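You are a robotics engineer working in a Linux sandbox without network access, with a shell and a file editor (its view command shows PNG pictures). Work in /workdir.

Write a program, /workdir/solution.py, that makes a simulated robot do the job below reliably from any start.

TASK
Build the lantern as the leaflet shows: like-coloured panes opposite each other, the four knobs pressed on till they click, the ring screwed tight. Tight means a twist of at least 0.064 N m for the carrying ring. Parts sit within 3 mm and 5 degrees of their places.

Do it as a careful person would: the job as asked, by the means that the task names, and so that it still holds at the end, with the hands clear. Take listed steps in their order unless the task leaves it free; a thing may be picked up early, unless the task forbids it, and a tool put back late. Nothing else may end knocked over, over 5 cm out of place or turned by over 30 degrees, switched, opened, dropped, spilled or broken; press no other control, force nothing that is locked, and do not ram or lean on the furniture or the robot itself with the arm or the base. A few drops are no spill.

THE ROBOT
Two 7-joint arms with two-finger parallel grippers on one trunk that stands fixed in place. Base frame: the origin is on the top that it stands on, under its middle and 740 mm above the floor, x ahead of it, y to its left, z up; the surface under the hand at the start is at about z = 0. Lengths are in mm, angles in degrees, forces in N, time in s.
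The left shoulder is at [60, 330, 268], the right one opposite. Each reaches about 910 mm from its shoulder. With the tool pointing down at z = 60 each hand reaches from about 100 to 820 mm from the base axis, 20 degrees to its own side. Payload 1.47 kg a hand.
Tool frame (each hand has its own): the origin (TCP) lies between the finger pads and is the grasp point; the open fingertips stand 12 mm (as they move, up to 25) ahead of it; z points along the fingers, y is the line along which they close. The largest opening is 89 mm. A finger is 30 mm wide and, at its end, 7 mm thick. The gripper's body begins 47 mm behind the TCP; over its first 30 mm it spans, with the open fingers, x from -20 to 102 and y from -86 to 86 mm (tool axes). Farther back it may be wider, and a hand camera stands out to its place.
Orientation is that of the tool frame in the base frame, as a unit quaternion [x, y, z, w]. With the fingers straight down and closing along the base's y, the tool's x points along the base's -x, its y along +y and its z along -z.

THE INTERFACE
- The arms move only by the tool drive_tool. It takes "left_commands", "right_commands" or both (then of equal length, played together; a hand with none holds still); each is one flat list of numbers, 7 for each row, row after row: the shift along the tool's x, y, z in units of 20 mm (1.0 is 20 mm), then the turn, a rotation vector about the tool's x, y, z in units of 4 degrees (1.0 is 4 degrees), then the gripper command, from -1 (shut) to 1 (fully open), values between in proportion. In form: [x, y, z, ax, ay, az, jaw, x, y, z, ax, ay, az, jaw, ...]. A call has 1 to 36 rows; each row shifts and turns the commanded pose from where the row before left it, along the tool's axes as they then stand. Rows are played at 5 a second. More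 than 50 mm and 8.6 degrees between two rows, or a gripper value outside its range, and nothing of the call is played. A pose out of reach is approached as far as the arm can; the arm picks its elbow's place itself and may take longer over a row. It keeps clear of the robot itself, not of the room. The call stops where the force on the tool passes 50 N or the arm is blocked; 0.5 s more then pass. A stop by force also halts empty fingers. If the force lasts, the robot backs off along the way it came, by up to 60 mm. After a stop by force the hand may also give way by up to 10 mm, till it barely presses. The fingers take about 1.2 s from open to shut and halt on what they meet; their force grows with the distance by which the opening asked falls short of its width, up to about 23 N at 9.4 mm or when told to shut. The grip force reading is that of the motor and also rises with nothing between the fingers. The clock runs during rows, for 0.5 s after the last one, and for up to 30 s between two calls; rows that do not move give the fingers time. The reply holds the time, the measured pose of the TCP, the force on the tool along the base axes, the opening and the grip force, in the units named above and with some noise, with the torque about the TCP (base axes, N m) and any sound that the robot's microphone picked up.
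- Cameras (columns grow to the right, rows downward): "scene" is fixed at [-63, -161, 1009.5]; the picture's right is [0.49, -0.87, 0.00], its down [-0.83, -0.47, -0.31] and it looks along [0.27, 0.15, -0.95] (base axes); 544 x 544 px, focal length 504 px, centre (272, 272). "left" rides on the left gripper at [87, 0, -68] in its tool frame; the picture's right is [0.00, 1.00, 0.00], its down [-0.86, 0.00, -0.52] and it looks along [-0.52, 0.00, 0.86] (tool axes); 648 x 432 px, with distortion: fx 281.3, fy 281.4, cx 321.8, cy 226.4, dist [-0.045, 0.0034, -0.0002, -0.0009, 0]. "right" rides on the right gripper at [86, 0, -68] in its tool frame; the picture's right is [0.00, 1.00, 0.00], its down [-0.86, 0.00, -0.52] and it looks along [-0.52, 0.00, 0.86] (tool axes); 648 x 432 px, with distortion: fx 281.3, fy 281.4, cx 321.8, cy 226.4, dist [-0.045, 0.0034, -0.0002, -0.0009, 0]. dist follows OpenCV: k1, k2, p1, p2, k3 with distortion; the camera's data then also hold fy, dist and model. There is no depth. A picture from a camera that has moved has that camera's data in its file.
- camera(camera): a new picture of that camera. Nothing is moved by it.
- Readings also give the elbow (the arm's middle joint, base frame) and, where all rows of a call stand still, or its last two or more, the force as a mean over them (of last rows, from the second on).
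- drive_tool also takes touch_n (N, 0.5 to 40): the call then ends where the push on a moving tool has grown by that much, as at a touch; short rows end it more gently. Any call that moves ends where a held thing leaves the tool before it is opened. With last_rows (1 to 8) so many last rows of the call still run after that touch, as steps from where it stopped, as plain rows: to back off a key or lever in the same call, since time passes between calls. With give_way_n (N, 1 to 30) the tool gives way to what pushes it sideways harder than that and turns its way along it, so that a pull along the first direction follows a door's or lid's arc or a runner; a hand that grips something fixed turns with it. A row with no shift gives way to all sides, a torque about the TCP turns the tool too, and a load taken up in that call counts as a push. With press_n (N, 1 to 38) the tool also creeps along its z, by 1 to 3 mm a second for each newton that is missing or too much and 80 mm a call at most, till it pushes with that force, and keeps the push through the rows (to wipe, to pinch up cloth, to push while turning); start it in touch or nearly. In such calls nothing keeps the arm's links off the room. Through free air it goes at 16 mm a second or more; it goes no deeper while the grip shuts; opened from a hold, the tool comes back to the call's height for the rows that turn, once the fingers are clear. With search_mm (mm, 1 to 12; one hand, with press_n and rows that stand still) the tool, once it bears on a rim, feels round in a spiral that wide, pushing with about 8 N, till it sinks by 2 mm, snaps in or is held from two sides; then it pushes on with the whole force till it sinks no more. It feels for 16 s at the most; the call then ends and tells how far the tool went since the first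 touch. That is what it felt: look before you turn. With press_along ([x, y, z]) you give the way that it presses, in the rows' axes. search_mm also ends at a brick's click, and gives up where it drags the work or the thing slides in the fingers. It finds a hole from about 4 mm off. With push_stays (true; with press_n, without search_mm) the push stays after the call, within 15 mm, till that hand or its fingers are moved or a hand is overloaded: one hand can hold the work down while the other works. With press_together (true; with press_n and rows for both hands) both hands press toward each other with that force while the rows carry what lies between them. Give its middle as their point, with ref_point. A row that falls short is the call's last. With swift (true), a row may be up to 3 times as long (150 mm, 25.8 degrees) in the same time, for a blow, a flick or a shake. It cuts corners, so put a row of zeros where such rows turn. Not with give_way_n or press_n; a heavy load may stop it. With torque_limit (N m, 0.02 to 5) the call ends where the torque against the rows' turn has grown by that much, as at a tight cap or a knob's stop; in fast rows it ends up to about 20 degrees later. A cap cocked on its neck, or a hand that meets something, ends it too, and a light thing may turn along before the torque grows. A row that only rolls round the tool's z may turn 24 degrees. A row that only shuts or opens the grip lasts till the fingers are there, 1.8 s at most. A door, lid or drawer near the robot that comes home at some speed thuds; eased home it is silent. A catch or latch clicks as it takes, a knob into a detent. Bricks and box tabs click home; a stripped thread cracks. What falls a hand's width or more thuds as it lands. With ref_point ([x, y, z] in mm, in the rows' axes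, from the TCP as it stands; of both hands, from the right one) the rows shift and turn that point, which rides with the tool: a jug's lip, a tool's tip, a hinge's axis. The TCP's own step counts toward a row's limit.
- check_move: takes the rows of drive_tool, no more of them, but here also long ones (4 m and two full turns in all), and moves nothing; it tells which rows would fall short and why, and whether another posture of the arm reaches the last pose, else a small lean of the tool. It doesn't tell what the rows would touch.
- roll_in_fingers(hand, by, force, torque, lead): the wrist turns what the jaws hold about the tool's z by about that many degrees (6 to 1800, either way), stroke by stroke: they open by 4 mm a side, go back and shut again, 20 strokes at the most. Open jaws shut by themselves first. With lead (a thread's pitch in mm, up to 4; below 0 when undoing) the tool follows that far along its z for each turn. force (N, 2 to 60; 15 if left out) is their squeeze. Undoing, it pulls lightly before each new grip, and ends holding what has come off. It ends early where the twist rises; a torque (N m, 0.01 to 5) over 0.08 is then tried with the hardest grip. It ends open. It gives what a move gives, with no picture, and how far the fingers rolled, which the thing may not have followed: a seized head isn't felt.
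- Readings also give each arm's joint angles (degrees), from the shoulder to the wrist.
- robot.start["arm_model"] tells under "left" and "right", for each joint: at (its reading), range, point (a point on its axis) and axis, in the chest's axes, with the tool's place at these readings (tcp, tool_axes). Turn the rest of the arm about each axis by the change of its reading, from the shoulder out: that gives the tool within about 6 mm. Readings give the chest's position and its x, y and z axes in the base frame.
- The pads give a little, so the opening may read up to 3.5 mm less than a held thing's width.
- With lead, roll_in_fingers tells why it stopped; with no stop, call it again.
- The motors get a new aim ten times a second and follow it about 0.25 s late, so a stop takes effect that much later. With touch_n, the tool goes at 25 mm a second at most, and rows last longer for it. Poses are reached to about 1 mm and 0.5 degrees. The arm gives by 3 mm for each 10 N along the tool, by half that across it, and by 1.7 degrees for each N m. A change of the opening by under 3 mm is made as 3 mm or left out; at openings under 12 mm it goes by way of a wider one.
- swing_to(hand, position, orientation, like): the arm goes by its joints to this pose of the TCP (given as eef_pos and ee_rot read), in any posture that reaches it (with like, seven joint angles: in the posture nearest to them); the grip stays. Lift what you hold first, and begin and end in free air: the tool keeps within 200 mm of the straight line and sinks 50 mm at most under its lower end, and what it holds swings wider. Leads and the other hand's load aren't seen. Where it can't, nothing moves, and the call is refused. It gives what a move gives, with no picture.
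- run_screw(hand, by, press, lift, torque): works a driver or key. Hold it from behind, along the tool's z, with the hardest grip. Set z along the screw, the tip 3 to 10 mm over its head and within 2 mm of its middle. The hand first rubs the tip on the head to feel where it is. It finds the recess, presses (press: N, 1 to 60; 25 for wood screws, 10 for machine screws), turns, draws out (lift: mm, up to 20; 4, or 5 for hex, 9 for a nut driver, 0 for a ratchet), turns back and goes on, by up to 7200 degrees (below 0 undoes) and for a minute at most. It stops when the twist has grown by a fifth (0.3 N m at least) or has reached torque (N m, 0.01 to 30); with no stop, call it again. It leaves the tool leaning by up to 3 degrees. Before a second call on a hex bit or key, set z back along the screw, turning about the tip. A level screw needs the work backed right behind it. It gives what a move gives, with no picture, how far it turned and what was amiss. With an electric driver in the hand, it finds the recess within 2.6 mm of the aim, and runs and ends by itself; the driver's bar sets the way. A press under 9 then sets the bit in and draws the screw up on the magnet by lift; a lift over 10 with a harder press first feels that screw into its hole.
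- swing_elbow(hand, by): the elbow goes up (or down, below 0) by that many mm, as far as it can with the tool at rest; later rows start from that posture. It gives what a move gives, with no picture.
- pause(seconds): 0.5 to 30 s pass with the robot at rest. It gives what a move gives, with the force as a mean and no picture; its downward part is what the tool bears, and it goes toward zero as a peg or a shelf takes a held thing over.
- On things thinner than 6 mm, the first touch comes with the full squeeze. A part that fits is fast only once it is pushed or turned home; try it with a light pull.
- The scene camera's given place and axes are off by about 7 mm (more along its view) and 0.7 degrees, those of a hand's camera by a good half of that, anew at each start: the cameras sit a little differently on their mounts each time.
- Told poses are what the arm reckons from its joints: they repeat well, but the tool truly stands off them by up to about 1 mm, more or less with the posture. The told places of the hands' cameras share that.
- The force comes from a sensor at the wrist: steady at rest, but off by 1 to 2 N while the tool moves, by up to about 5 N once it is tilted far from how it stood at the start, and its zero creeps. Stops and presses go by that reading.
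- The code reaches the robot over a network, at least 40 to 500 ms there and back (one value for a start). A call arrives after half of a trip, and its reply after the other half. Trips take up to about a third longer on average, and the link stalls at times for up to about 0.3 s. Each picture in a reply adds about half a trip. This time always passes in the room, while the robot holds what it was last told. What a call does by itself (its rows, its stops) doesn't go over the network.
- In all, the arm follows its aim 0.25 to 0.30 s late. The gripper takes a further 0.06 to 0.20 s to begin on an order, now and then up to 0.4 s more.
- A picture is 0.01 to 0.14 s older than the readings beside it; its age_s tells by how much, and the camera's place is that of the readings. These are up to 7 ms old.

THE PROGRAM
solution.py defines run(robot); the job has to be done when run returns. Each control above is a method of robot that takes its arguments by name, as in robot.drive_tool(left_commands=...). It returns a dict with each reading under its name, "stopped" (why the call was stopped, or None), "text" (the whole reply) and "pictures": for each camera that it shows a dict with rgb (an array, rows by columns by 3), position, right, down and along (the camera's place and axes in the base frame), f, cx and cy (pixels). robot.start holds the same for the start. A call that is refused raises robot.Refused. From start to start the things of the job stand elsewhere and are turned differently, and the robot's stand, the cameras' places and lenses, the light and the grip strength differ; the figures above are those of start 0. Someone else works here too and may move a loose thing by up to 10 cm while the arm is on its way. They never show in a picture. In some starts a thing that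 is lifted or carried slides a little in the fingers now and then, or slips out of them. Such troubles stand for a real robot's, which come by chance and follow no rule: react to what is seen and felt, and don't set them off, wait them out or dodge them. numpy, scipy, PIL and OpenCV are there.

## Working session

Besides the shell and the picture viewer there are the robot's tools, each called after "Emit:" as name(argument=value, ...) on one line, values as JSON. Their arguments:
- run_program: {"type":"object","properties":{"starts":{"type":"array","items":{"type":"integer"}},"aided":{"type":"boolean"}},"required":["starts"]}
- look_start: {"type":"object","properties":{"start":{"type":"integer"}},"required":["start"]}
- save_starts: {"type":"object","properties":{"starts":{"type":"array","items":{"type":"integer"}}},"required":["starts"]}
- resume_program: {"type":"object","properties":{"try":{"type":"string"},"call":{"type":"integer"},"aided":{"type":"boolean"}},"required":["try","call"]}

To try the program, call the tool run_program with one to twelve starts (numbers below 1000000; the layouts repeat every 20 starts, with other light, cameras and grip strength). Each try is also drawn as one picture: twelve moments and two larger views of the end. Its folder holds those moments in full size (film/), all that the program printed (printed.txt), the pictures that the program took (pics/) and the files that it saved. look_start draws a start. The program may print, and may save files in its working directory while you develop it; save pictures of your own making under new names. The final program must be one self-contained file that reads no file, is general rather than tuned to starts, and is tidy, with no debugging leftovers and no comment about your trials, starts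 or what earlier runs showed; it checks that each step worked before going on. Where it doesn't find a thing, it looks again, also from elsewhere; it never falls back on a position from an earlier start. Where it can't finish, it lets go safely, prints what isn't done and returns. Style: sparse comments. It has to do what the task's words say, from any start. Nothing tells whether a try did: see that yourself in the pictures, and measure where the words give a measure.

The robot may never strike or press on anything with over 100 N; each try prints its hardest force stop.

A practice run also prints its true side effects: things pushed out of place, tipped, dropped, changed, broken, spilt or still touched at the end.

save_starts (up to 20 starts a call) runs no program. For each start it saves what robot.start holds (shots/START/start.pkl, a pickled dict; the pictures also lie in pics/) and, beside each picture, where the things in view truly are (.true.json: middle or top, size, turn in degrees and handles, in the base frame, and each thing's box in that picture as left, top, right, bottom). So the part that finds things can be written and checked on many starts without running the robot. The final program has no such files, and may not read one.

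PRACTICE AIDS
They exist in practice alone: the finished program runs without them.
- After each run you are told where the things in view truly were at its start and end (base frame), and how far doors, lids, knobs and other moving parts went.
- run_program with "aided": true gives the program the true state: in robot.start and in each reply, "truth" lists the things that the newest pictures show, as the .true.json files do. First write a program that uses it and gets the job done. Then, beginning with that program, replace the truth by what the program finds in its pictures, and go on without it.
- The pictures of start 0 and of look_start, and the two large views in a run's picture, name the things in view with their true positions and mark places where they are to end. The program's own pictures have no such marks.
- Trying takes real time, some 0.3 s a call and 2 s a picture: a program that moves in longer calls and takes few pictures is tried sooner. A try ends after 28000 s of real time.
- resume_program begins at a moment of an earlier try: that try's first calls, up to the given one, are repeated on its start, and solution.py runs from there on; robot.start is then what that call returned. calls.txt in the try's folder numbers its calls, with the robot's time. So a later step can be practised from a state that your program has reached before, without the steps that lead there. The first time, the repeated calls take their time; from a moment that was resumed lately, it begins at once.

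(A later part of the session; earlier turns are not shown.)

```bash
cd /workdir && cat src/p8*.py
```

```text
# ---------------------------------------------------------------- the job

# Seats in the plinth's frame.
BURNER_SEAT = shift(z=PLINTH_HEIGHT)
POST_SEATS = [shift(43 * i, 43 * j, 22) for i, j in CORNERS]
PANE_SEATS = [turn(z=yaw) @ shift(0, 43, PLINTH_HEIGHT) for yaw in (90, 270, 0, 180)]
ROOF_SEAT = shift(z=132.5)
KNOB_SEATS = [shift(43 * i, 43 * j, 138) for i, j in ((-1, 1), (-1, -1), (1, -1), (1, 1))]
RING_SEAT = shift(z=193)

EDGES = {PLINTH: PLINTH_EDGES, POST: POST_EDGES, PANE: PANE_EDGES, ROOF: ROOF_EDGES}
TOP_EDGES = {PLINTH: PLINTH_EDGES, POST: POST_TOP_EDGES, PANE: PANE_TOP_EDGES, ROOF: ROOF_EDGES}
# How far a part may be off in the fingers: the reach of the search and the spread of the fit.
PLAY = {POST: ((0, 0, 18), (0.1, 0.1, 5, 0.02, 0.02, 0.1)), PANE: ((4, 0, 16), (2, 0.3, 3, 0.5, 2, 0.5)),
        ROOF: ((3, 0, 8), (1.5, 0.5, 3, 1, 2, 3))}
RELEASE = {PLINTH: 58, BURNER: 58, POST: 32, PANE: 22, ROOF: 44, KNOB: 28, RING: 48}
TIGHT = 0.085


class Job(Crew):
    """Finds the parts and builds the lantern from them."""

    def __init__(self, robot):
        super().__init__(robot)
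        self.plinth = self.site = None

    # ---- finding things

    def survey(self):
        scene = self.scene
        for hand in self.hands:
            views = [hand.look('fingers')]
            hand.grip(35)
            matched = calibrate_on_fingers(hand.lens, views + [hand.look('fingers')])
            log('fingers', matched, hand.lens.fix)  #D
        views = self.sweep()
        scene.parts = []
        scene.tray, scene.leaflet = find_tray(views), find_leaflet(views)
        scene.stock_racks()
        pose = scene.find_plinth(views)
        if pose is None:
            raise Failed('the plinth is not seen')
        self.plinth = Part(PLINTH, pose)
        scene.parts.append(self.plinth)
        for hand in sorted(self.hands, key=lambda hand: hand.parked):
            views += self.calibrate(hand)
        scene.parts = [self.plinth]
        scene.tray = find_tray([view.place() for view in views])
        scene.stock_racks()
        scene.tell_colours(views)
        scene.take_stock(views)
        log('tray', ps(scene.tray), 'leaflet', scene.leaflet is not None and ps(scene.leaflet))  #D

    def calibrate(self, hand):
        before = hand.lens.fix
        for _ in range(3):
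            views = self.views_of(moved(self.plinth.pose, UP * PLINTH_HEIGHT), 3, 190, [hand])
            pose = self.scene.find_plinth(views)
            if pose is not None:
                self.plinth.pose = pose
                pose, matched = calibrate_on_plinth(hand.lens, views, pose)
                log('calibrated', hand.name, matched, hand.lens.fix, ps(pose))  #D
                if matched > 0.5:
                    self.plinth.pose = pose
                    return views
            hand.lens.fix = before
        raise Failed(f'the {hand.name} camera does not show the plinth well')

    def recover(self, kind):
        """Looks for lost parts of a kind: around where they were, then everywhere."""
        scene = self.scene
        for place in [part.middle for part in scene.of(kind, 'lost')[:1] if part.pose is not None] + [None]:
            if scene.of(kind, 'lost'):
                views = self.sweep() if place is None else self.views_of(np.r_[place[:2], 20], 2, 290)
                if kind is PLINTH:
                    pose = scene.find_plinth(views)
                    if pose is not None:
                        self.plinth.pose, self.plinth.state = pose, 'loose'
                else:
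                    scene.take_stock(views)
        if scene.of(kind, 'lost'):
            raise Failed(f'a {kind.name} is not found')

    def inspect(self, part):
        """Finds from two close pictures how a small part lies."""
        place = part.middle
        views = self.views_of(place, 2)
        patches = [Patch(view, part.kind, place, self.scene.evidence(view, [part])[part.kind.material]) for view in views]
        found = self.scene.identify(patches, place)
        if found is None:
            part.state = 'lost'
            raise Failed(f'the {part.kind.name} is no longer where it was')
        part.pose, part.leaning, part.inspected = found.pose, found.leaning, True
        tlog(views[-1], part)  #D

    def sight(self, view, part, pose):
        """Where a picture shows a part that is expected at a pose; None if it is not there."""
        if part.kind in SMALL:
            patch = Patch(view, part.kind, moved(pose, part.kind.middle), self.scene.evidence(view, [part])[part.kind.material], 8)
            pose = refine([patch], pose, False).pose
            log('  sight', part.kind.name, ps(pose), 'fill %.2f con %.2f' % (patch.fill(pose), patch.contrast(pose)))  #D
            return pose if patch.fill(pose) > 0.65 and patch.contrast(pose) > 0.8 else None
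        boxes = self.scene.things([part] if part.kind in (POST, PANE) else [])
        reach, spread = ((0, 4, 0), (0.1, 2, 0.1)) if part.kind is PANE else ((5, 5, 0), (2.5, 2.5, 0.9))
        pose, matched = seek_pose(view, EDGES[part.kind], pose, reach, [*spread, 0.1, 0.1, 1], boxes)
        log('  sight', part.kind.name, ps(pose), 'matched %.2f' % matched)  #D
        return pose if matched > 0.35 else None

    def sight_load(self, hand, view):
        """Finds how the load sits in the fingers."""
        kind, pose = hand.part.kind, view.tool @ hand.held
        if kind in SMALL:
            mirrored = view.maps['dark'].clip(0) * (view.maps['felt'] < 0) * 1.3 - 1
            values = np.maximum(view.maps[kind.material], mirrored) * ~view.hidden(view.fingers(), 0)
            patch, pivot = Patch(view, kind, moved(pose, kind.middle), values), shift(z=20)

            def posed(step):
                return view.tool @ pivot @ nudged(np.eye(4), [step[0], step[3], step[1], 0, 3 * step[2], 0]) @ inverse(pivot) @ hand.held

            pose = fit_outline([patch], posed, 4, np.array([0.15, 1.5, 0.8, 6])).pose
            quality, seen = patch.fill(pose), patch.fill(pose) > 0.4
        else:
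            pose, quality = seek_pose(view, EDGES[kind], pose, *PLAY[kind], Part(kind, pose).boxes() if kind is ROOF else ())
            seen = quality > 0.3
        log('  load', kind.name, (inverse(view.tool) @ pose - hand.held)[:3, 3], rotation_between(hand.held, inverse(view.tool) @ pose), 'q %.2f' % quality)  #D
        if seen:
            hand.held = inverse(view.tool) @ pose
        return seen

    def sight_lantern(self, hand, view):
        """Corrects the place of the lantern from the topmost parts that a picture shows of it."""
        built = self.scene.of(ROOF, 'fitted') or [self.plinth] + self.scene.of(POST, 'fitted')
        frame = self.plinth.pose
        edges = np.vstack([placed(inverse(frame) @ part.pose, TOP_EDGES[part.kind]) for part in built])
        load = Part(hand.part.kind, view.tool @ hand.held).boxes() if hand.part else []
        pose, matched = seek_pose(view, edges, frame, (5, 5, 0), [2.5, 2.5, 0.9, 0.1, 0.1, 1], self.scene.things() + load)
        log('  lantern', (pose - frame)[:3, 3], '%.1f matched %.2f' % (rotation_between(frame, pose)[2], matched))  #D
        if matched < 0.3:
            raise Failed('the lantern is not seen where it stood')
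        pose = flat(*pose[:2, 3], FELT, heading(pose[:3, 0]))
        for part in [self.plinth] + [part for part in self.scene.parts if part.state == 'fitted' and part is not self.plinth]:
            part.pose = pose @ inverse(frame) @ part.pose

    # ---- picking up and laying down

    def grab(self, part, routes):
        """Shuts a hand on a part, where it is seen just before."""
        route = self.approach(routes)
        hand, grasp = route.hand, route.grasp
        view = hand.look('grab_' + part.kind.name)
        pose = self.sight(view, part, grasp.tool @ grasp.held)
        if pose is None:
            part.state = 'lost'
            raise Failed(f'the {part.kind.name} is no longer where it was')
        tlog(view, Part(part.kind, pose))  #D
        part.pose, goal = pose, pose @ inverse(grasp.held)
        goal[2, 3] = route.goal[2, 3]
        near = shift(*(goal - route.goal)[:3, 3]) @ route.near
        near[:3, :3] = goal[:3, :3]
        if room_along(along(goal, near, 12), cloud_of(grasp.opening), self.scene.obstacles([part])) < 0.2:
            raise Failed(f'the {part.kind.name} needs another grasp')
        self.move(hand, near)
        hand.way_out.insert(0, near)
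        self.move(hand, between(near, goal, 0.35), step=15)
        hand.go(goal, step=4, touch_n=5)
        if apart(hand.pose, goal) > 3:
            part.inspected = False
            raise Failed(f'the fingers meet something on the way to the {part.kind.name}')
        if hand.stopped:
            hand.go(between(hand.aim, near, 0.02))
        hand.grip(0)
        hand.drive(hand.still(1))
        if not -5 < hand.opening - grasp.width < 3:
            hand.grip(grasp.opening)
            part.inspected = False
            raise Failed(f'the fingers missed the {part.kind.name}')
        hand.part, hand.held, part.state = part, inverse(hand.aim) @ goal @ grasp.held, 'held'
        hand.held[1, 3] = grasp.held[1, 3]
        return hand

    def pick(self, part, routes):
        hand = self.grab(part, routes)
        self.move(hand, between(hand.aim, hand.way_out[0], 0.4), step=5)
        self.move(hand, hand.way_out.pop(0), step=15, wait=1)
        view = hand.look('held_' + part.kind.name)
        seen = self.sight_load(hand, view)
        tlog(view, Part(part.kind, view.tool @ hand.held, state='held'))  #D
        if not seen:
            raise Failed(f'the {part.kind.name} is not seen in the fingers')
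        return hand

    def lay_down(self, hand, takers):
        part = hand.part
        opening = hand.opening + 14
        later = self.scene.with_lantern(self.site)
        route = self.approach(easiest(rest_routes(self.scene, later, takers, hand, opening), 3))
        hand.way_out.insert(0, route.near)
        self.move(hand, raised(route.goal, 12), step=15)
        hand.go(raised(route.goal, -2), step=2, touch_n=3)
        self.let_go(hand, opening, 'loose')
        part.inspected = part.leaning = False

    def put_aside(self, part, takers):
        """Moves a small part to a free place; False if no hand can take it."""
        if not any(pick_routes(self.scene, self.hands, part, any_grasps(part))):
            return False
        if not part.inspected:
            self.inspect(part)
        self.lay_down(self.pick(part, easiest(pick_routes(self.scene, self.hands, part, any_grasps(part)), 4)), takers)
        return True

    def in_the_way(self, part, site):
        return clearance(moved(part.pose, part.kind.points), np.full(len(part.kind.points), 8), Part(LANTERN, site).boxes()) < 0

    def tidy(self):
        """Moves the small parts that lie on the site, or that could not be taken once the lantern stands."""
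        for part in [part for kind in SMALL for part in self.scene.of(kind, 'loose')]:
            later = self.scene.with_lantern(self.site)
            grasps = chain(fitting_grasps(part), any_grasps(part))
            if self.in_the_way(part, self.site) or part.kind is not BURNER and not any(pick_routes(later, self.hands, part, grasps, 1.2)):
                log('TIDY', part.kind.name, part.middle)  #D
                self.put_aside(part, self.hands)

    def fetch(self, parts, seat):
        """Picks up one of the parts so that it can be fitted to the seat."""
        scene, kind = self.scene, parts[0].kind

        def fits(hand, grasp):
            key = hand, tuple(np.round(grasp.held[:3].ravel() * 3))
            if key not in known:
                known[key] = any(seat_routes(scene, hand, kind, grasp.held, RELEASE[kind], seat))
            return known[key]

        def routes(part):
            return (route for route in pick_routes(scene, self.hands, part, fitting_grasps(part)) if fits(route.hand, route.grasp))

        for _ in range(len(parts) + 3):
            known = {}
            options = [(route.cost - 3 * part.inspected, index) for index, part in enumerate(parts) for route in islice(routes(part), 3)]
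            if options:
                part = parts[min(options)[1]]
                if part.inspected or kind not in SMALL:
                    return self.pick(part, easiest(routes(part), 8))
                self.inspect(part)
                continue
            model = Part(kind, kind.pose((0, 0, 0), 0, kind.lying[0]))
            takers = [hand for hand in self.hands if kind in SMALL and fits(hand, next(fitting_grasps(model)))]
            if not takers or not any(self.put_aside(part, takers[:1]) for part in parts):
                break
        raise Failed(f'no {kind.name} can be taken')

    # ---- the steps

    def choose_site(self):
        """A place on the tray for the lantern, square to it and as far from the small parts as can be."""
        scene = self.scene
        small = [part for kind in SMALL for part in scene.of(kind, 'loose')]
        stuck = [part for part in small if not any(pick_routes(scene, self.hands, part, any_grasps(part)))]
        local = inverse(scene.tray) @ self.plinth.pose
        yaw = 90 * round(heading(local[:3, 0]) / 90)

        def cost(site):
            gaps = [(block(site, 64, 0, 99).distance(part.middle) - part.kind.half.max(), part in stuck) for part in small]
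            return (abs(site[0, 3] - 300) / 25 + abs(site[1, 3]) / 120 + apart(site, self.plinth.pose) / 150
                    + sum((1 + 9 * hard) * (3 * (gap < 10) + 2 * ramp(gap, 70, 10)) for gap, hard in gaps))

        sites = [scene.tray @ flat(x, y, FELT, yaw) for x in span(-40, 40, 10) for y in span(-60, 70, 10)]
        return min((site for site in sites if block(site, 64, 0, 99).distance(moved(scene.tray, (*PEGS[0], 20))) > 10), key=cost)

    def carry_ways(self, tool, held):
        """Low ways on which the plinth can be carried to its site."""
        end = self.site @ inverse(held)
        end = min((self.site @ turn(z=yaw) @ inverse(held) for yaw in range(0, 360, 90)),
                  key=lambda pose: length(rotation_between(tool, pose)))
        for height in (12, 26, 48, 80):
            first = raised(tool, FELT + height - moved(tool @ held, PLINTH.points)[:, 2].min())
            last = raised(end, height)
            turned, shifted = shift(*(first - last)[:3, 3]) @ last, shift(*(last - first)[:3, 3]) @ first
            for way in ([first, last], [first, shifted, last], [first, turned, last]):
                poses = [pose for a, b in zip(way, way[1:]) for pose in along(a, b, 10)]
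                if room_along(poses, cloud_of(42, PLINTH, held), self.scene.obstacles([self.plinth]), 3) >= 3:
                    yield way + [end]

    def set_plinth(self):
        scene, plinth = self.scene, self.plinth
        if plinth.state == 'lost':
            self.recover(PLINTH)
        self.site = self.choose_site()
        log('SITE', ps(self.site), 'plinth', ps(plinth.pose))  #D
        self.tidy()
        if any(self.in_the_way(part, self.site) for kind in SMALL for part in scene.of(kind, 'loose')):
            raise Failed('the site is not free')

        def carries(route):
            way = next(self.carry_ways(route.goal, route.grasp.held), None)
            poses = way and [pose for a, b in zip([route.top] + way, way) for pose in along(a, b, 60)]
            return way and follow(route.hand, route.joints, poses, scene.in_arms_way(route.hand)) is not None

        hand = self.grab(plinth, filter(carries, easiest(pick_routes(scene, self.hands, plinth, upright_grasps(plinth)), 8)))
        way = next((way for way in self.carry_ways(hand.aim, hand.held) if hand.can_go(*way)), None)
        if way is None:
            self.let_go(hand, RELEASE[PLINTH], 'loose')
            raise Failed('the plinth cannot be carried to its site')
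        for pose in way[:-1]:
            hand.way_out = [raised(pose, 50), raised(pose, 150)]
            self.move(hand, pose, step=4 if pose is way[0] else 10, twist=3)
        hand.go(raised(way[-1], -10), step=2.5, touch_n=9)
        self.let_go(hand, RELEASE[PLINTH], 'loose')
        pose = self.sight(hand.look('plinth_down'), plinth, way[-1] @ hand.held)
        if pose is None:
            plinth.state = 'lost'
            raise Failed('the plinth is not on its site')
        self.site = plinth.pose = flat(*pose[:2, 3], FELT, heading(pose[:3, 0]))
        plinth.state = 'fitted'

    def mount(self, kind, seat, red=False):
        """Fetches a part and fits it to its seat on the lantern."""
        scene = self.scene
        hand = next((hand for hand in self.hands if hand.part), None)
        if hand is None:
            if not scene.of(kind, 'loose', 'racked'):
                self.recover(kind)
            parts = [part for part in scene.of(kind, 'loose', 'racked') if part.red == red]
            hand = self.fetch(parts, self.plinth.pose @ seat)
        part = hand.part
        route = self.approach(easiest(seat_routes(scene, hand, kind, hand.held, RELEASE[kind], self.plinth.pose @ seat), 12))
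        seat = inverse(self.plinth.pose) @ route.goal @ hand.held
        view = hand.look('over_' + kind.name)
        if kind not in (KNOB, RING) and not self.sight_load(hand, view):
            raise Failed(f'the {kind.name} is not seen in the fingers')
        tlog(view, Part(kind, view.tool @ hand.held, state='held'))  #D
        self.sight_lantern(hand, view)
        goal = self.plinth.pose @ seat @ inverse(hand.held)
        near = raised(goal, ENTRY[kind][1])
        self.move(hand, near)
        hand.way_out.insert(0, near)
        self.lower(hand, goal, ENTRY[kind][0])
        self.let_go(hand, RELEASE[kind], 'fitted')
        part.pose = self.plinth.pose @ seat
        view = hand.look('done_' + kind.name)
        tlog(view, part)  #D
        if kind in TOP_EDGES:
            pose, matched = seek_pose(view, TOP_EDGES[kind], part.pose, (3, 3, 0), [1.5, 1.5, 0.9, 0.1, 0.1, 1], scene.things())
            log('  verify', (pose - part.pose)[:3, 3], '%.2f' % matched)  #D
        if kind is KNOB:
            self.click(hand, part)

    def click(self, hand, knob):
        """Presses a knob home with the side of the shut fingers."""
        hand.grip(0)
        contact = moved(hand.aim, (-15, 0, fingertip(0) - 12))
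        goal = shift(*(moved(knob.pose, UP * 26) - contact)) @ hand.aim
        hand.way_out.insert(0, raised(goal, 12))
        self.move(hand, raised(goal, 12))
        hand.go(raised(goal, -4), step=2, touch_n=4)
        log('  tip at %.1f' % (hand.pose[2, 3] - goal[2, 3]))  #D
        if not hand.stopped:
            raise Failed('the knob is not on its pin')
        for force in (25, 32, 38):
            hand.heard = ''
            self.press(hand, force)
            if hand.heard:
                knob.pose = raised(knob.pose, -2)
                return
        raise Failed('the knob does not click')

    def screw_ring(self):
        ring, = self.scene.of(RING)

        def turns(route):
            poses = [route.top @ turn(z=angle) for angle in range(0, 200, 24)]
            return follow(route.hand, route.joints, poses, []) is not None

        route = self.approach(filter(turns, easiest(pick_routes(self.scene, self.hands, ring, upright_grasps(ring)))))
        hand = route.hand
        hand.open(46)
        view = hand.look('ring')
        self.sight_lantern(hand, view)
        tlog(view, ring)  #D
        goal = shift(*(ring.pose - route.goal @ route.grasp.held)[:3, 3]) @ route.goal
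        hand.way_out.insert(0, raised(goal, 50))
        self.move(hand, raised(goal, 50))
        self.move(hand, goal, step=5, touch_n=4)
        for stroke in range(12):
            hand.grip(0)
            hand.drive(hand.still(2))
            for part in range(3):
                hand.go(hand.aim @ shift(z=0.14) @ turn(z=60), twist=10, torque_limit=TIGHT)
                if hand.stopped:
                    break
            stopped = hand.stopped
            hand.drive(hand.still(3))
            hand.grip(46)
            tlog(hand.look('stroke'), ring)  #D
            if stopped:
                return
            hand.go(hand.aim @ turn(z=-90), twist=22)
            hand.go(hand.aim @ turn(z=-90), twist=22)

    def attempt(self, step, *arguments, tries=5):
        for left in range(tries, 0, -1):
            log('STEP', step.__name__, *[a.name if isinstance(a, Kind) else a[:3, 3] if isinstance(a, np.ndarray) else a for a in arguments])  #D
            try:
                return step(*arguments)
            except Failed as error:
                log('FAILED', error)  #D
                if left == 1:
                    raise
                for hand in self.hands:
                    self.leave(hand)

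    def build(self):
        self.attempt(self.survey, tries=2)
        self.attempt(self.set_plinth)
        self.attempt(self.tidy)
        self.attempt(self.mount, BURNER, BURNER_SEAT)
        for seat in POST_SEATS:
            self.attempt(self.mount, POST, seat)
        self.attempt(self.tidy)
        for index, seat in enumerate(PANE_SEATS):
            self.attempt(self.mount, PANE, seat, index < 2)
        self.attempt(self.tidy)
        self.attempt(self.mount, ROOF, ROOF_SEAT)
        for seat in KNOB_SEATS:
            self.attempt(self.mount, KNOB, seat)
        self.attempt(self.mount, RING, RING_SEAT, tries=1)
        self.attempt(self.screw_ring, tries=1)


def run(robot):
    job = Job(robot)
    try:
        job.build()
    except Failed as error:
        print('Not finished:', error)
```

```bash
cd /workdir && cat dev/dbg.py dev/res.py dev/lib.py dev/surv.py dev/lg.sh dev/rep.py dev/sh.py; ls dev runs
```

```text
import pickle, time
np.set_printoptions(suppress=True,linewidth=170,precision=1)
LOG=open('log.txt','w');NPIC=[0];SCENE=[None]
def log(*a): print(*a,file=LOG,flush=True)
def ps(p): return '(%.1f %.1f %.1f | yaw %.1f tilt %.1f dir %.0f)'%(*p[:3,3],heading(p[:3,0]),tilt(p),heading(p[:3,2]))
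def note(h,o):
    r=h.reply;ex=[l.split('; the commanded pose')[0].replace('the force on the tool changed by as much as was asked','touch') for l in r['text'].split('\n') if not l.startswith(('left_','right_','chest','time','left joints','right joints'))]
    log('  %5.1f'%r['time'],h.name[0],h.pose[:3,3],'e',h.pose[:3,3]-h.aim[:3,3],'F',h.force,'Tz',h.torque[2],'op',h.opening,{k:v for k,v in o.items() if k!='press_along'} or '',*ex)
def keep(h,r,v,tag):
    NPIC[0]+=1;n='%03d_%s'%(NPIC[0],tag);r=dict(r);r['state']={k:x for k,x in h.reply.items() if k not in('pictures','text','truth')}
    r['fix']=h.lens.fix.copy();r['felt']=h.lens.felt.copy();r['held']=h.held;S=SCENE[0];r['scene']=dict(tray=S.tray,leaflet=S.leaflet,parts=[(p.kind.name,p.pose,p.state,p.leaning,p.red) for p in S.parts]);r['offset']=np.median(h.lens.offsets,0);v.truth=r.get('truth');v.name=n
    pickle.dump(r,open(n+'.pkl','wb'));log('  pic',n)
def tlog(vs,p):
    vs=vs if isinstance(vs,list) else [vs];k={'ring':'carrying'}.get(p.kind.name,p.kind.name)
    T=[t for v in vs for t in (getattr(v,'truth',None) or []) if k in t['name']];s='  %s %s%s at %s tilt %.0f dir %.0f'%(p.state,p.kind.name,' LEAN'*bool(p.leaning),p.middle,tilt(p.pose),heading(p.pose[:3,2]))
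    if T:
        t=min(T,key=lambda t:length(p.middle-t['centre']));s+=' TRUE d %s tilt %s yaw %s'%(p.middle-t['centre'],t.get('tilt'),t['yaw'])
    log(s)

import glob
def restore(robot,run,n):
    J=Job(robot);K={k.name:k for k in (KNOB,RING,BURNER,POST,PANE,ROOF,PLINTH)};S=J.scene
    for f in sorted(glob.glob('/workdir/runs/%s/*.pkl'%run))[:n]:
        r=pickle.load(open(f,'rb'));h=J.hands[list(r['pictures'])[0]=='right'];h.lens.fix=r['fix'];h.lens.offsets=[r['offset']]*9;h.lens.felt=r['felt']
    S.tray,S.leaflet=r['scene']['tray'],r['scene']['leaflet']
    for k,p,s,l,red in r['scene']['parts']:
        S.parts.append(Part(K[k],p,state=s));S.parts[-1].leaning=l;S.parts[-1].red=red
        if s=='held': h.part,h.held=S.parts[-1],r['held']
    J.plinth=S.of(PLINTH)[0];J.site=J.plinth.pose
    for h in J.hands:
        h.parked=abs(h.pose[1,3])>530
        if h.pose[2,3]<250: h.way_out=[raised(h.pose,20),raised(h.pose,300-h.pose[2,3])]
    return J
import pickle,glob,sys,time,re,os
sys.path.insert(0,'/workdir/dev')
from mont import mont
for _f in sorted(glob.glob('/workdir/src/p*.py')): exec(compile(open(_f).read(),_f,'exec'))
VERB=[0]
def tlog(*a): pass
def log(*a):
    if VERB[0]: print(*a)
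np.set_printoptions(suppress=True,linewidth=170,precision=2)
def LV(n,lenses):
    r=pickle.load(open(n if n.endswith('.pkl') else '/workdir/runs/'+n+'.pkl','rb'));h,c=list(r['pictures'].items())[0]
    st=r['state'];v=View(c,lenses.setdefault(h,Lens()),np.array(st[h+'_eef_pos']),st[h+'_opening']);v.truth=r.get('truth');v.hand=h;v.state=st;v.name=n;return v
def draw(v,X,s=2,box=None,col=(255,0,255),m=12,size=None):
    uv=v.project(np.asarray(X)[:,:3]);im=v.rgb[:,:,::-1]
    if box is None: box=(0,0,im.shape[1],im.shape[0])
    if box=='auto':
        lo=np.clip(uv.min(0)-m,0,[640,424]).astype(int);hi=np.maximum((uv.max(0)+m).astype(int),lo+8);box=(*lo,*hi)
    im=np.ascontiguousarray(im[box[1]:box[3],box[0]:box[2]])
    if size: s=size/max(im.shape[:2])
    im=cv2.resize(im,None,fx=s,fy=s,interpolation=cv2.INTER_CUBIC)
    for u in ((uv-box[:2]+.5)*s-.5).clip(-99,3000): cv2.circle(im,(int(u[0]*16),int(u[1]*16)),12,col,-1,cv2.LINE_AA,4)
    return im
def cut(v,o,a,b,ar,br,s=10,step=5,gamma=.8):
    i=np.arange(ar[0],ar[1],1/s);j=np.arange(br[1],br[0],-1/s)
    X=np.array(o,float)+i[None,:,None]*np.array(a,float)+j[:,None,None]*np.array(b,float)
    uv=v.project(X).astype(np.float32)
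    im=cv2.remap(v.rgb[:,:,::-1].copy(),uv[...,0],uv[...,1],cv2.INTER_CUBIC)
    im=(255*(im/255.)**gamma).astype(np.uint8);ov=im.copy()
    for x in range(-(-ar[0]//step)*step,ar[1],step):
        X=int((x-ar[0])*s);cv2.line(ov,(X,0),(X,im.shape[0]),(255,255,0),1);cv2.putText(im,str(x),(X+2,12),0,.38,(0,255,255),1)
    for y in range(-(-br[0]//step)*step,br[1],step):
        Y=int((br[1]-y)*s);cv2.line(ov,(0,Y),(im.shape[1],Y),(255,255,0),1);cv2.putText(im,str(y),(2,Y-2),0,.38,(0,255,255),1)
    return cv2.addWeighted(im,.75,ov,.25,0)
def TT(v,k): return [t for t in v.truth if k in t['name']]
def tpose(t): return flat(*t['centre'][:2],t['foot_top_z'][0],t['yaw'])
def ps(p): return '(%.1f %.1f %.1f | yaw %.1f tilt %.1f dir %.0f)'%(*p[:3,3],heading(p[:3,0]),tilt(p),heading(p[:3,2]))
def RV(run,n):
    f=glob.glob('/workdir/runs/%s/%03d_*.pkl'%(run,n))[0];r=pickle.load(open(f,'rb'));h,c=list(r['pictures'].items())[0];st=r['state']
    L=Lens();L.fix=r['fix'];L.offsets=[r['offset']]*9;L.felt=r.get('felt',L.felt);v=View(c,L,np.array(st[h+'_eef_pos']),st[h+'_opening']);v.truth=r.get('truth');v.hand=h;v.state=st;v.name=f;v.held=r.get('held');v.scene=r.get('scene');return v
KINDS={k.name:k for k in (KNOB,RING,BURNER,POST,PANE,ROOF,PLINTH)}
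def SC(v):
    S=Scene([(60,330),(60,-330)]);S.tray=v.scene['tray'];S.leaflet=v.scene['leaflet']
    for k,p,s,l,r in v.scene['parts']: S.parts.append(Part(KINDS[k],p,state=s));S.parts[-1].leaning=l;S.parts[-1].red=r
    return S
exec(open('/workdir/dev/lib.py').read())
D=pickle.load(open('/workdir/dev/surv.pkl','rb'))
def load(n):
    e=D[n];d=e['d'];Ls={};V=[LV(d+'/s%d.pkl'%i,Ls) for i in range(4)];C=[LV(f,Ls) for f in sorted(glob.glob(d+'/c*.pkl'))]
    for h in Ls: Ls[h].fix=e['fix'][h]
    for v in V+C:v.place()
    S=Scene([(60,330),(60,-330)]);S.tray=e['tray'];S.leaflet=e['leaflet'];S.stock_racks();S.parts.append(Part(PLINTH,e['plinth']))
    return S,V,C,e['T']
def show(P,pose,size=220):
    v=P.view;Z=3;n=P.values.shape[0]
    im=cv2.warpAffine(v.rgb[:,:,::-1].copy(),np.c_[np.eye(2)/Z,P.corner],(n,n),flags=cv2.INTER_CUBIC|cv2.WARP_INVERSE_MAP)
    m=cv2.cvtColor(((P.values+1)*127).astype(np.uint8),cv2.COLOR_GRAY2BGR);c=cv2.findContours(P.outline(pose),cv2.RETR_LIST,cv2.CHAIN_APPROX_NONE)[0]
    o=[]
    for i in(im,m):
        if i is m: cv2.drawContours(i,c,-1,(255,0,255),1)
        k=n//6;o.append(cv2.resize(i[k:-k,k:-k],(size,size),interpolation=cv2.INTER_AREA))
    return np.vstack(o)
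# dev/lg.sh RUN [all]  : log without the motion lines
if [ -z "$2" ]; then grep -vE '^ +[0-9]+\.[0-9] [lr] \[|^  pic|^ route|ident|redness' runs/$1/log.txt | cut -c1-200; else cut -c1-260 runs/$1/log.txt; fi
def rep(f,*pairs):
    f='/workdir/src/%s.py'%f;s=open(f).read()
    for a,b in zip(pairs[::2],pairs[1::2]):
        assert s.count(a)==1,(f,s.count(a),a)
        s=s.replace(a,b)
    open(f,'w').write(s)
def between(f,a,b,new):
    f='/workdir/src/%s.py'%f;s=open(f).read();i=s.index(a);j=s.index(b,i) if b else len(s)
    open(f,'w').write(s[:i]+new+s[j:])
# python3 dev/sh.py RUN n1 n2 ... -> pics/m.png
import sys;sys.path.insert(0,'/workdir/dev')
from lib import *
a=sys.argv[1:];run=None;ims=[]
for x in a:
    if 'start' in x: run=x;continue
    v=RV(run,int(x));im=v.rgb[:,:,::-1].copy();cv2.putText(im,run[4:]+' '+os.path.basename(v.name)[:-4],(4,14),0,.5,(0,255,255),1);ims.append(im)
while len(ims)%2 and len(ims)>1: ims.append(ims[0]*0)
cv2.imwrite('/workdir/pics/m.png',np.vstack([np.hstack(ims[i:i+2]) for i in range(0,len(ims),2)]))
dev:
ba.py
base0.py
c0.pkl
c12.py
cal5.pkl
cal5b.pkl
dbg.py
e1.py
e10.py
e2.py
e3.py
e4.py
e5.py
e6.py
e7.py
e8.py
e9.py
found.pkl
kin0.py
lg.sh
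lib.py
mk.sh
mont.py
rep.py
res.py
sh.py
surv.pkl
surv.py
t1.py
t10.py
t11.py
t12.py
t13.py
t14.py
t15.py
t16.py
t17.py
t18.py
t19.py
t2.py
t20.py
t21.py
t22.py
t23.py
t24.py
t25.py
t26.py
t27.py
t28.py
t29.py
t3.py
t30.py
t31.py
t32.py
t33.py
t34.py
t35.py
t36.py
t37.py
t4.py
t5.py
t6.py
t7.py
t8.py
t9.py
vis0.py
wrap0.py
x.py
zoom.py

runs:
002_start3
003_start0
004_start0
005_start11
005_start12
005_start18
005_start6
006_start12
007_start20
007_start21
007_start22
007_start23
007_start24
007_start25
007_start26
007_start27
007_start28
007_start29
008_start30
008_start31
008_start32
008_start34
008_start35
008_start36
008_start38
008_start39
009_start12
010_start12
011_start12
012_start0
013_start41
013_start46
014_start42
014_start45
014_start47
014_start49
014_start51
014_start54
015_start47
016_start47
017_start42
```

View /workdir/start0/pics/000_scene.png

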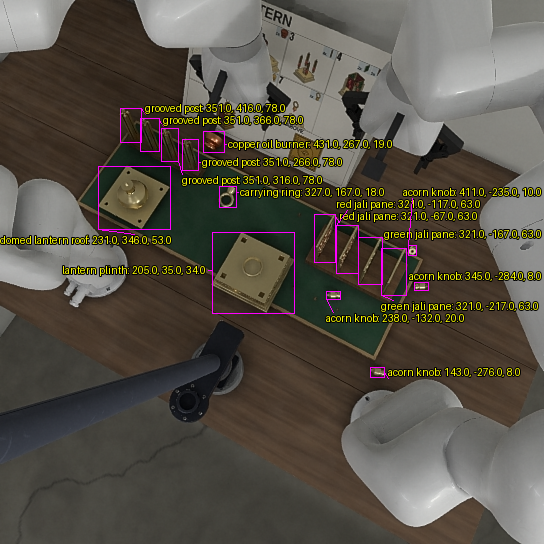

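```bash
cd /workdir && bash dev/lg.sh 014_start47 | sed -n 1,400p | cut -c1-170
```

```text
STEP survey
fingers 0.8203125 [ 0.   3.3 -3.2 -0.1  0.  -0. ]
fingers 0.8984375 [-3.7  2.5  4.1  0.1  0.1  0.2]
plinth 0.7210269 0.6069182389937107 (241.2 82.8 16.1 | yaw 36.8 tilt 2.4 dir 92)
plinth 0.87656426 0.8223270440251572 (240.5 86.1 11.4 | yaw 36.7 tilt 0.2 dir 139)
calibrated right 0.855072463768116 [-3.3  2.5  4.3  0.1 -0.2  0.2] (240.5 86.2 12.0 | yaw 36.6 tilt 0.1 dir -164)
plinth 0.86582446 0.7562893081761006 (241.0 85.6 10.8 | yaw 36.6 tilt 0.3 dir -76)
calibrated left 0.8719806763285024 [ 0.5  3.5 -2.8 -0.  -0.3  0.1] (241.1 85.7 11.7 | yaw 36.5 tilt 0.1 dir -136)
  loose knob at [ 267.8 -127.9   20. ] tilt 87 dir 102 TRUE d [-0.2 -0.9  0. ] tilt 87 yaw -157.0
  loose knob at [ 193.9 -185.7    8. ] tilt 87 dir 23 TRUE d [0.9 0.3 0. ] tilt 87 yaw 111.0
  loose knob at [ 409.4 -263.2   20. ] tilt 87 dir -17 TRUE d [1.4 1.8 0. ] tilt 87 yaw -141.0
  loose knob at [ 476.3 -225.1   10.5] tilt 134 dir -99 TRUE d [0.3 0.9 2.5] tilt 92 yaw -12.0
  loose ring at [399.8 187.4  18.3] tilt 99 dir -73 TRUE d [-0.2 -0.6  0.3] tilt 99 yaw 17.0
tray (337.1 87.0 -0.0 | yaw -1.3 tilt 0.0 dir -13) leaflet (512.1 35.5 -0.0 | yaw -1.9 tilt 0.0 dir 104)
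STEP set_plinth
SITE (295.7 28.0 12.0 | yaw -1.3 tilt 0.0 dir -13) plinth (241.1 85.7 11.7 | yaw 36.5 tilt 0.1 dir -136)
TIDY knob [ 409.4 -263.2   20. ]
  sight plinth (241.0 85.5 11.7 | yaw -53.4 tilt 0.1 dir -144) matched 0.88
  loose plinth at [241.   85.4  33.2] tilt 0 dir -144 TRUE d [-0.  -0.6 -0.8] tilt 0 yaw 36.0
  sight plinth (295.3 27.7 11.8 | yaw -91.5 tilt 0.0 dir 62) matched 0.90
STEP tidy
TIDY knob [ 409.4 -263.2   20. ]
STEP mount burner [ 0.  0. 38.]
FAILED a burner is not found
STEP mount burner [ 0.  0. 38.]
  loose burner at [487.3 229.   18.5] tilt 76 dir -6 TRUE d [-0.7 -0.  -0.5] tilt 76 yaw 50.0
  loose burner at [488.4 229.5  18.5] tilt 76 dir -5 TRUE d [ 0.4  0.5 -0.5] tilt 76 yaw 50.0
  sight burner (471.8 232.0 14.6 | yaw 84.4 tilt 76.0 dir -6) fill 1.00 con 1.30
  loose burner at [487.2 230.5  18.5] tilt 76 dir -6 TRUE d [-0.8  1.5 -0.5] tilt 76 yaw 50.0
FAILED the burner needs another grasp
STEP mount burner [ 0.  0. 38.]
  sight burner (472.8 230.2 14.6 | yaw 85.6 tilt 76.0 dir -4) fill 0.81 con 1.22
  loose burner at [488.3 229.   18.5] tilt 76 dir -4 TRUE d [ 0.3  0.  -0.5] tilt 76 yaw 50.0
  load burner [-3.7  0.3 -0.1] [ 2.3  0.3 -1.1] q 0.94
  held burner at [491.9 230.6  68.6] tilt 78 dir -5 TRUE d [-0.1  0.6 -0.4] tilt 77 yaw 61.0
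FAILED the burner is no longer where it was
STEP mount burner [ 0.  0. 38.]
FAILED a burner is not found
STEP mount burner [ 0.  0. 38.]
  loose burner at [289.7 181.   30.5] tilt 76 dir 18 TRUE d [-0.3  1.   0.5] tilt 76 yaw 55.0
  loose burner at [289.5 181.1  30.5] tilt 76 dir 17 TRUE d [-0.5  1.1  0.5] tilt 76 yaw 55.0
  sight burner (274.2 177.4 26.6 | yaw 104.4 tilt 76.0 dir 14) fill 0.93 con 1.86
  loose burner at [289.3 181.2  30.5] tilt 76 dir 14 TRUE d [-0.7  1.2  0.5] tilt 76 yaw 55.0
  load burner [-0.2 -0.2  0.6] [-0.8 -0.1 -0.1] q 0.99
  held burner at [288.1 181.   80. ] tilt 75 dir 15 TRUE d [-0.9  1.  -0. ] tilt 76 yaw 55.0
  load burner [-0.7  0.  -0. ] [0.8 0.2 0.1] q 1.00
  held burner at [295.7  27.9 105.9] tilt 1 dir -19 TRUE d [-0.3 -0.1 -1.1] tilt 1 yaw -35.0
  lantern [-0.9  0.1 -0. ] -0.1 matched 0.95
  short by -0.8
  fitted burner at [294.4  27.8  66. ] tilt 0 dir -18 TRUE d [-0.6  0.8  0. ] tilt 0 yaw -35.0
STEP mount post [ 43. -43.  22.]
  sight post (415.1 406.3 15.9 | yaw -91.2 tilt 0.0 dir 62) matched 0.83
  loose post at [415.1 406.3  77.9] tilt 0 dir 62 TRUE d [ 0.1  1.3 -0.1] tilt 0 yaw -91.0
  load post [-0.  -0.1 -1. ] [-0. -0.  0.] q 0.65
  held post at [415.7 406.6 143.2] tilt 0 dir 113 TRUE d [0.7 0.6 1.2] tilt 0 yaw -91.0
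  load post [-0.  -0.1  0. ] [-0. -0.  0.] q 0.73
  held post at [250.3 -13.8 144.2] tilt 0 dir -11 TRUE d [1.3 0.2 1.2] tilt 0 yaw 178.0
  lantern [0.7 0.2 0.2] 0.0 matched 0.87
  short by 0.7
  fitted post at [250.9 -13.8  96. ] tilt 0 dir 96 TRUE d [-0.1  0.2  0. ] tilt 0 yaw 178.0
  verify [ 1.2 -0.3  0. ] 0.69
STEP mount post [43. 43. 22.]
  sight post (411.3 256.3 16.0 | yaw -91.2 tilt 0.0 dir 78) matched 0.84
  loose post at [411.3 256.3  78. ] tilt 0 dir 78 TRUE d [0.3 1.3 0. ] tilt 0 yaw -91.0
  load post [ 0.  -0.1 -1.5] [-0. -0.  0.] q 0.65
  held post at [411.4 256.2 143.2] tilt 0 dir 69 TRUE d [0.4 1.2 0.2] tilt 0 yaw -91.0
  load post [-0.  -0.1  0. ] [-0. -0.  0.] q 0.71
  held post at [337.9 -16.2 142.8] tilt 0 dir -129 TRUE d [-0.1  0.8  0.8] tilt 0 yaw -91.0
  lantern [ 0.1 -0.7  0.2] 0.0 matched 0.60
  short by 0.8
  fitted post at [337.  -16.9  96. ] tilt 0 dir -1 TRUE d [ 0.  -0.9  0. ] tilt 0 yaw -92.0
  verify [ 0.1  1.5 -0. ] 0.60
STEP mount post [-43. -43.  22.]
  sight post (412.7 306.5 16.1 | yaw -91.4 tilt 0.0 dir 28) matched 0.85
  loose post at [412.7 306.5  78.1] tilt 0 dir 28 TRUE d [-0.3  1.5  0.1] tilt 0 yaw -91.0
  load post [-0.  -0.  -1.5] [-0. -0.  0.] q 0.70
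  held post at [412.1 306.1 143.1] tilt 0 dir 106 TRUE d [0.1 0.1 1.1] tilt 0 yaw -91.0
  load post [-0.  0. -0.] [ 0. -0.  0.] q 0.68
  held post at [254.2  70.6 143.4] tilt 0 dir -103 TRUE d [ 0.2 -0.4  1.4] tilt 0 yaw 179.0
  lantern [-0.5  0.8  0.8] 0.3 matched 0.71
  short by 1.5
  fitted post at [252.6  72.   96. ] tilt 0 dir 27 TRUE d [-0.4 -0.   0. ] tilt 0 yaw 179.0
  verify [ 1.8  0.4 -0.1] 0.67
STEP mount post [-43.  43.  22.]
  sight post (413.9 356.3 15.9 | yaw -91.5 tilt 0.0 dir 11) matched 0.78
  loose post at [413.9 356.3  77.9] tilt 0 dir 11 TRUE d [-0.1  1.3 -0.1] tilt 0 yaw -91.0
  load post [-0.  -0.  -1.5] [-0. -0.  0.] q 0.72
  held post at [413.6 356.6 143.5] tilt 0 dir -55 TRUE d [-0.4  0.6  0.5] tilt 0 yaw -91.0
  load post [-0.  0.  0.] [ 0. -0.  0.] q 0.66
  held post at [340.2  69.6 144.3] tilt 0 dir 48 TRUE d [0.2 0.6 1.3] tilt 0 yaw 179.0
  lantern [ 0.1 -0.3  0.9] -0.1 matched 0.53
  short by 1.1
  fitted post at [338.8  69.7  96. ] tilt 0 dir 106 TRUE d [-0.2 -0.3  0. ] tilt 0 yaw 179.0
  verify [ 1.4 -0.   0. ] 0.78
STEP tidy
TIDY knob [ 409.4 -263.2   20. ]
STEP mount pane [-43.   0.  38.] True
  sight pane (372.2 -124.6 16.3 | yaw 179.3 tilt 0.1 dir -178) matched 0.50
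  loose pane at [ 372.1 -124.6   62.8] tilt 0 dir -178 TRUE d [ 0.1  2.4 -0.2] tilt 3 yaw -1.0
  load pane [-0.3 -0.1 -0.1] [-0.1  0.2  0.3] q 0.69
  held pane at [ 372.3 -124.7  117.5] tilt 0 dir -154 TRUE d [-0.7  0.3  0.5] tilt 0 yaw 0.0
  load pane [-0.1  0.2  0.2] [-0.2 -0.  -0.2] q 0.66
  held pane at [296.4  70.3 218.6] tilt 0 dir -98 TRUE d [ 0.4  0.3 -0.4] tilt 0 yaw -2.0
  lantern [0.4 0.2 0.7] -0.0 matched 0.62
  short by -0.2
  fitted pane at [296.2  70.9  96.5] tilt 0 dir -5 TRUE d [ 0.2  0.9 -0.5] tilt 0 yaw -2.0
  verify [-0.9 -0.4  0.1] 0.77
STEP mount pane [43. -0. 38.] True
  sight pane (373.4 -74.3 16.3 | yaw -1.7 tilt 0.1 dir -178) matched 0.47
  loose pane at [373.3 -74.3  62.8] tilt 0 dir -178 TRUE d [ 0.3  2.7 -0.2] tilt 3 yaw -1.0
  load pane [-1.   0.  -0.8] [-0.1  0.1 -0.1] q 0.69
  held pane at [372.6 -74.8 118. ] tilt 0 dir 133 TRUE d [-0.4  0.2  0. ] tilt 0 yaw -2.0
  load pane [-0.1 -0.   0.2] [0.  0.1 0.1] q 0.81
  held pane at [294.1 -15.  218.4] tilt 0 dir 144 TRUE d [-0.9 -0.   0.4] tilt 0 yaw -2.0
  lantern [-0.1 -0.1  0.9] -0.2 matched 0.55
  short by 0.2
  fitted pane at [293.8 -15.2  96.5] tilt 0 dir 21 TRUE d [-1.2  0.8 -0.5] tilt 0 yaw -2.0
  verify [ 2.  -0.8  0.3] 0.77
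STEP mount pane [ 0. 43. 38.] False
  sight pane (371.1 -174.3 16.3 | yaw -1.1 tilt 0.0 dir -125) matched 0.53
  loose pane at [ 371.1 -174.4   62.8] tilt 0 dir -125 TRUE d [ 0.1  2.6 -0.2] tilt 3 yaw -1.0
  load pane [-0.7  0.1  0.4] [-0.1 -0.2 -0.1] q 0.58
  held pane at [ 370.4 -174.8  117.5] tilt 1 dir 160 TRUE d [-0.6  0.2  0.5] tilt 0 yaw -1.0
  load pane [-0.5 -0.1  0.2] [-0.   0.6 -0.1] q 0.69
  held pane at [337.7  26.2 218.3] tilt 1 dir 91 TRUE d [-0.3  0.2  0.3] tilt 1 yaw 89.0
  lantern [0.4 0.1 0.8] 0.2 matched 0.70
  short by 0.1
  fitted pane at [338.4  26.8  96.5] tilt 0 dir -80 TRUE d [-0.6 -0.2 -0.5] tilt 0 yaw 89.0
  verify [-0.   0.8  0.3] 0.62
STEP mount pane [ -0. -43.  38.] False
  sight pane (370.0 -224.3 16.3 | yaw -1.6 tilt 0.0 dir 171) matched 0.71
  loose pane at [ 369.9 -224.3   62.8] tilt 0 dir 171 TRUE d [-0.1  2.7 -0.2] tilt 3 yaw -1.0
  load pane [ 0.  -0.1  0.8] [-0.  -0.5  0.1] q 0.75
  held pane at [ 369.6 -224.3  117. ] tilt 1 dir 166 TRUE d [-0.4  0.7  0. ] tilt 1 yaw -2.0
  load pane [-0.1  0.1  0.2] [-0.2  0.4 -0.2] q 0.68
  held pane at [252.1  29.5 218.4] tilt 1 dir 109 TRUE d [-0.9  0.5  0.4] tilt 0 yaw 88.0
  lantern [-0.1  0.2  1.1] -0.0 matched 0.70
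  short by 0.1
  fitted pane at [252.3  29.2  96.5] tilt 0 dir -91 TRUE d [ 0.3  0.2 -0.5] tilt 0 yaw 89.0
  verify [-0.6  0.6  0. ] 0.72
STEP tidy
TIDY knob [ 409.4 -263.2   20. ]
STEP mount roof [  0.    0.  132.5]
  sight roof (293.3 338.5 20.4 | yaw 88.6 tilt 0.0 dir 99) matched 0.85
  loose roof at [293.3 338.5  52.9] tilt 0 dir 99 TRUE d [ 0.3  0.5 -0.1] tilt 0 yaw -91.0
  load roof [ 0.3 -0.2 -0.3] [-0.  -0.1  0. ] q 0.93
  held roof at [292.7 338.4 107.4] tilt 0 dir 144 TRUE d [-0.3  0.4  0.4] tilt 0 yaw -91.0
  load roof [ 0.   0.1 -0. ] [ 0.1 -0.1 -0. ] q 0.87
  held roof at [295.   28.4 287.2] tilt 0 dir 177 TRUE d [-0.   0.4  0.2] tilt 0 yaw 178.0
  lantern [ 0.3 -0.3  0.7] -0.0 matched 0.56
  short by 0.5
  fitted roof at [295.6  27.8 177. ] tilt 0 dir 7 TRUE d [ 0.6  0.8 -1. ] tilt 0 yaw 178.0
  verify [ 0.1 -0.8  1.1] 0.84
STEP mount knob [-43.  43. 138.]
  loose knob at [ 267.5 -127.2   20. ] tilt 87 dir 101 TRUE d [-0.5 -0.2  0. ] tilt 87 yaw -156.0
  sight knob (270.3 -139.3 19.3 | yaw -168.9 tilt 87.0 dir 101) fill 0.98 con 1.74
  loose knob at [ 267.8 -126.6   20. ] tilt 87 dir 101 TRUE d [-0.2  0.4  0. ] tilt 87 yaw -156.0
  load knob [-0.6 -0.6 -0.1] [ 1.8  0.  -0. ] q 0.70
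  held knob at [ 268.9 -125.6   69.3] tilt 89 dir 101 TRUE d [-0.1  1.4  0.3] tilt 87 yaw -155.0
  loose knob at [270.3 200.9  20. ] tilt 87 dir -1 TRUE d [-0.7 -0.1  0. ] tilt 92 yaw 79.0
  sight knob (257.2 200.5 19.3 | yaw 90.9 tilt 87.0 dir 1) fill 1.00 con 1.73
  loose knob at [270.1 200.7  20. ] tilt 87 dir 1 TRUE d [-0.9 -0.3 -0. ] tilt 92 yaw 79.0
  load knob [ 0.3 -0.1 -0.4] [ 1.7  0.  -0. ] q 0.82
  held knob at [269.8 200.8  70.8] tilt 89 dir 1 TRUE d [-1.2 -0.2  0.8] tilt 92 yaw 79.0
  held knob at [339.4  69.8 197.5] tilt 0 dir -11 TRUE d [ 0.4 -0.2 -0.5] tilt 3 yaw 32.0
  lantern [-0.6 -0.5  0.9] -0.2 matched 0.83
  short by -1.2
  fitted knob at [339.2  69.  163. ] tilt 0 dir 4 TRUE d [0.2 0.  0. ] tilt 0 yaw 32.0
  tip at -0.5
STEP mount knob [-43. -43. 138.]
  loose knob at [ 193.6 -185.6    8. ] tilt 87 dir 23 TRUE d [0.6 0.4 0. ] tilt 87 yaw 111.0
  sight knob (180.8 -190.5 7.3 | yaw 112.1 tilt 87.0 dir 22) fill 0.95 con 1.79
  loose knob at [ 192.9 -185.6    8. ] tilt 87 dir 22 TRUE d [-0.1  0.4 -0. ] tilt 87 yaw 111.0
FAILED the fingers missed the knob
STEP mount knob [-43. -43. 138.]
  loose knob at [ 192.5 -187.4    8. ] tilt 87 dir 1 TRUE d [-0.5  0.6  0. ] tilt 87 yaw 88.0
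  sight knob (129.1 -184.1 7.3 | yaw 138.8 tilt 87.0 dir 49) fill 0.00 con 0.00
FAILED the knob is no longer where it was
STEP mount knob [-43. -43. 138.]
  loose knob at [ 475.3 -225.8    8. ] tilt 87 dir -113 TRUE d [-0.7  0.2  0. ] tilt 92 yaw -12.0
  sight knob (480.6 -214.6 7.3 | yaw -24.8 tilt 87.0 dir -115) fill 0.57 con 1.45
FAILED the knob is no longer where it was
STEP mount knob [-43. -43. 138.]
FAILED no knob can be taken
STEP mount knob [-43. -43. 138.]
FAILED no knob can be taken
```

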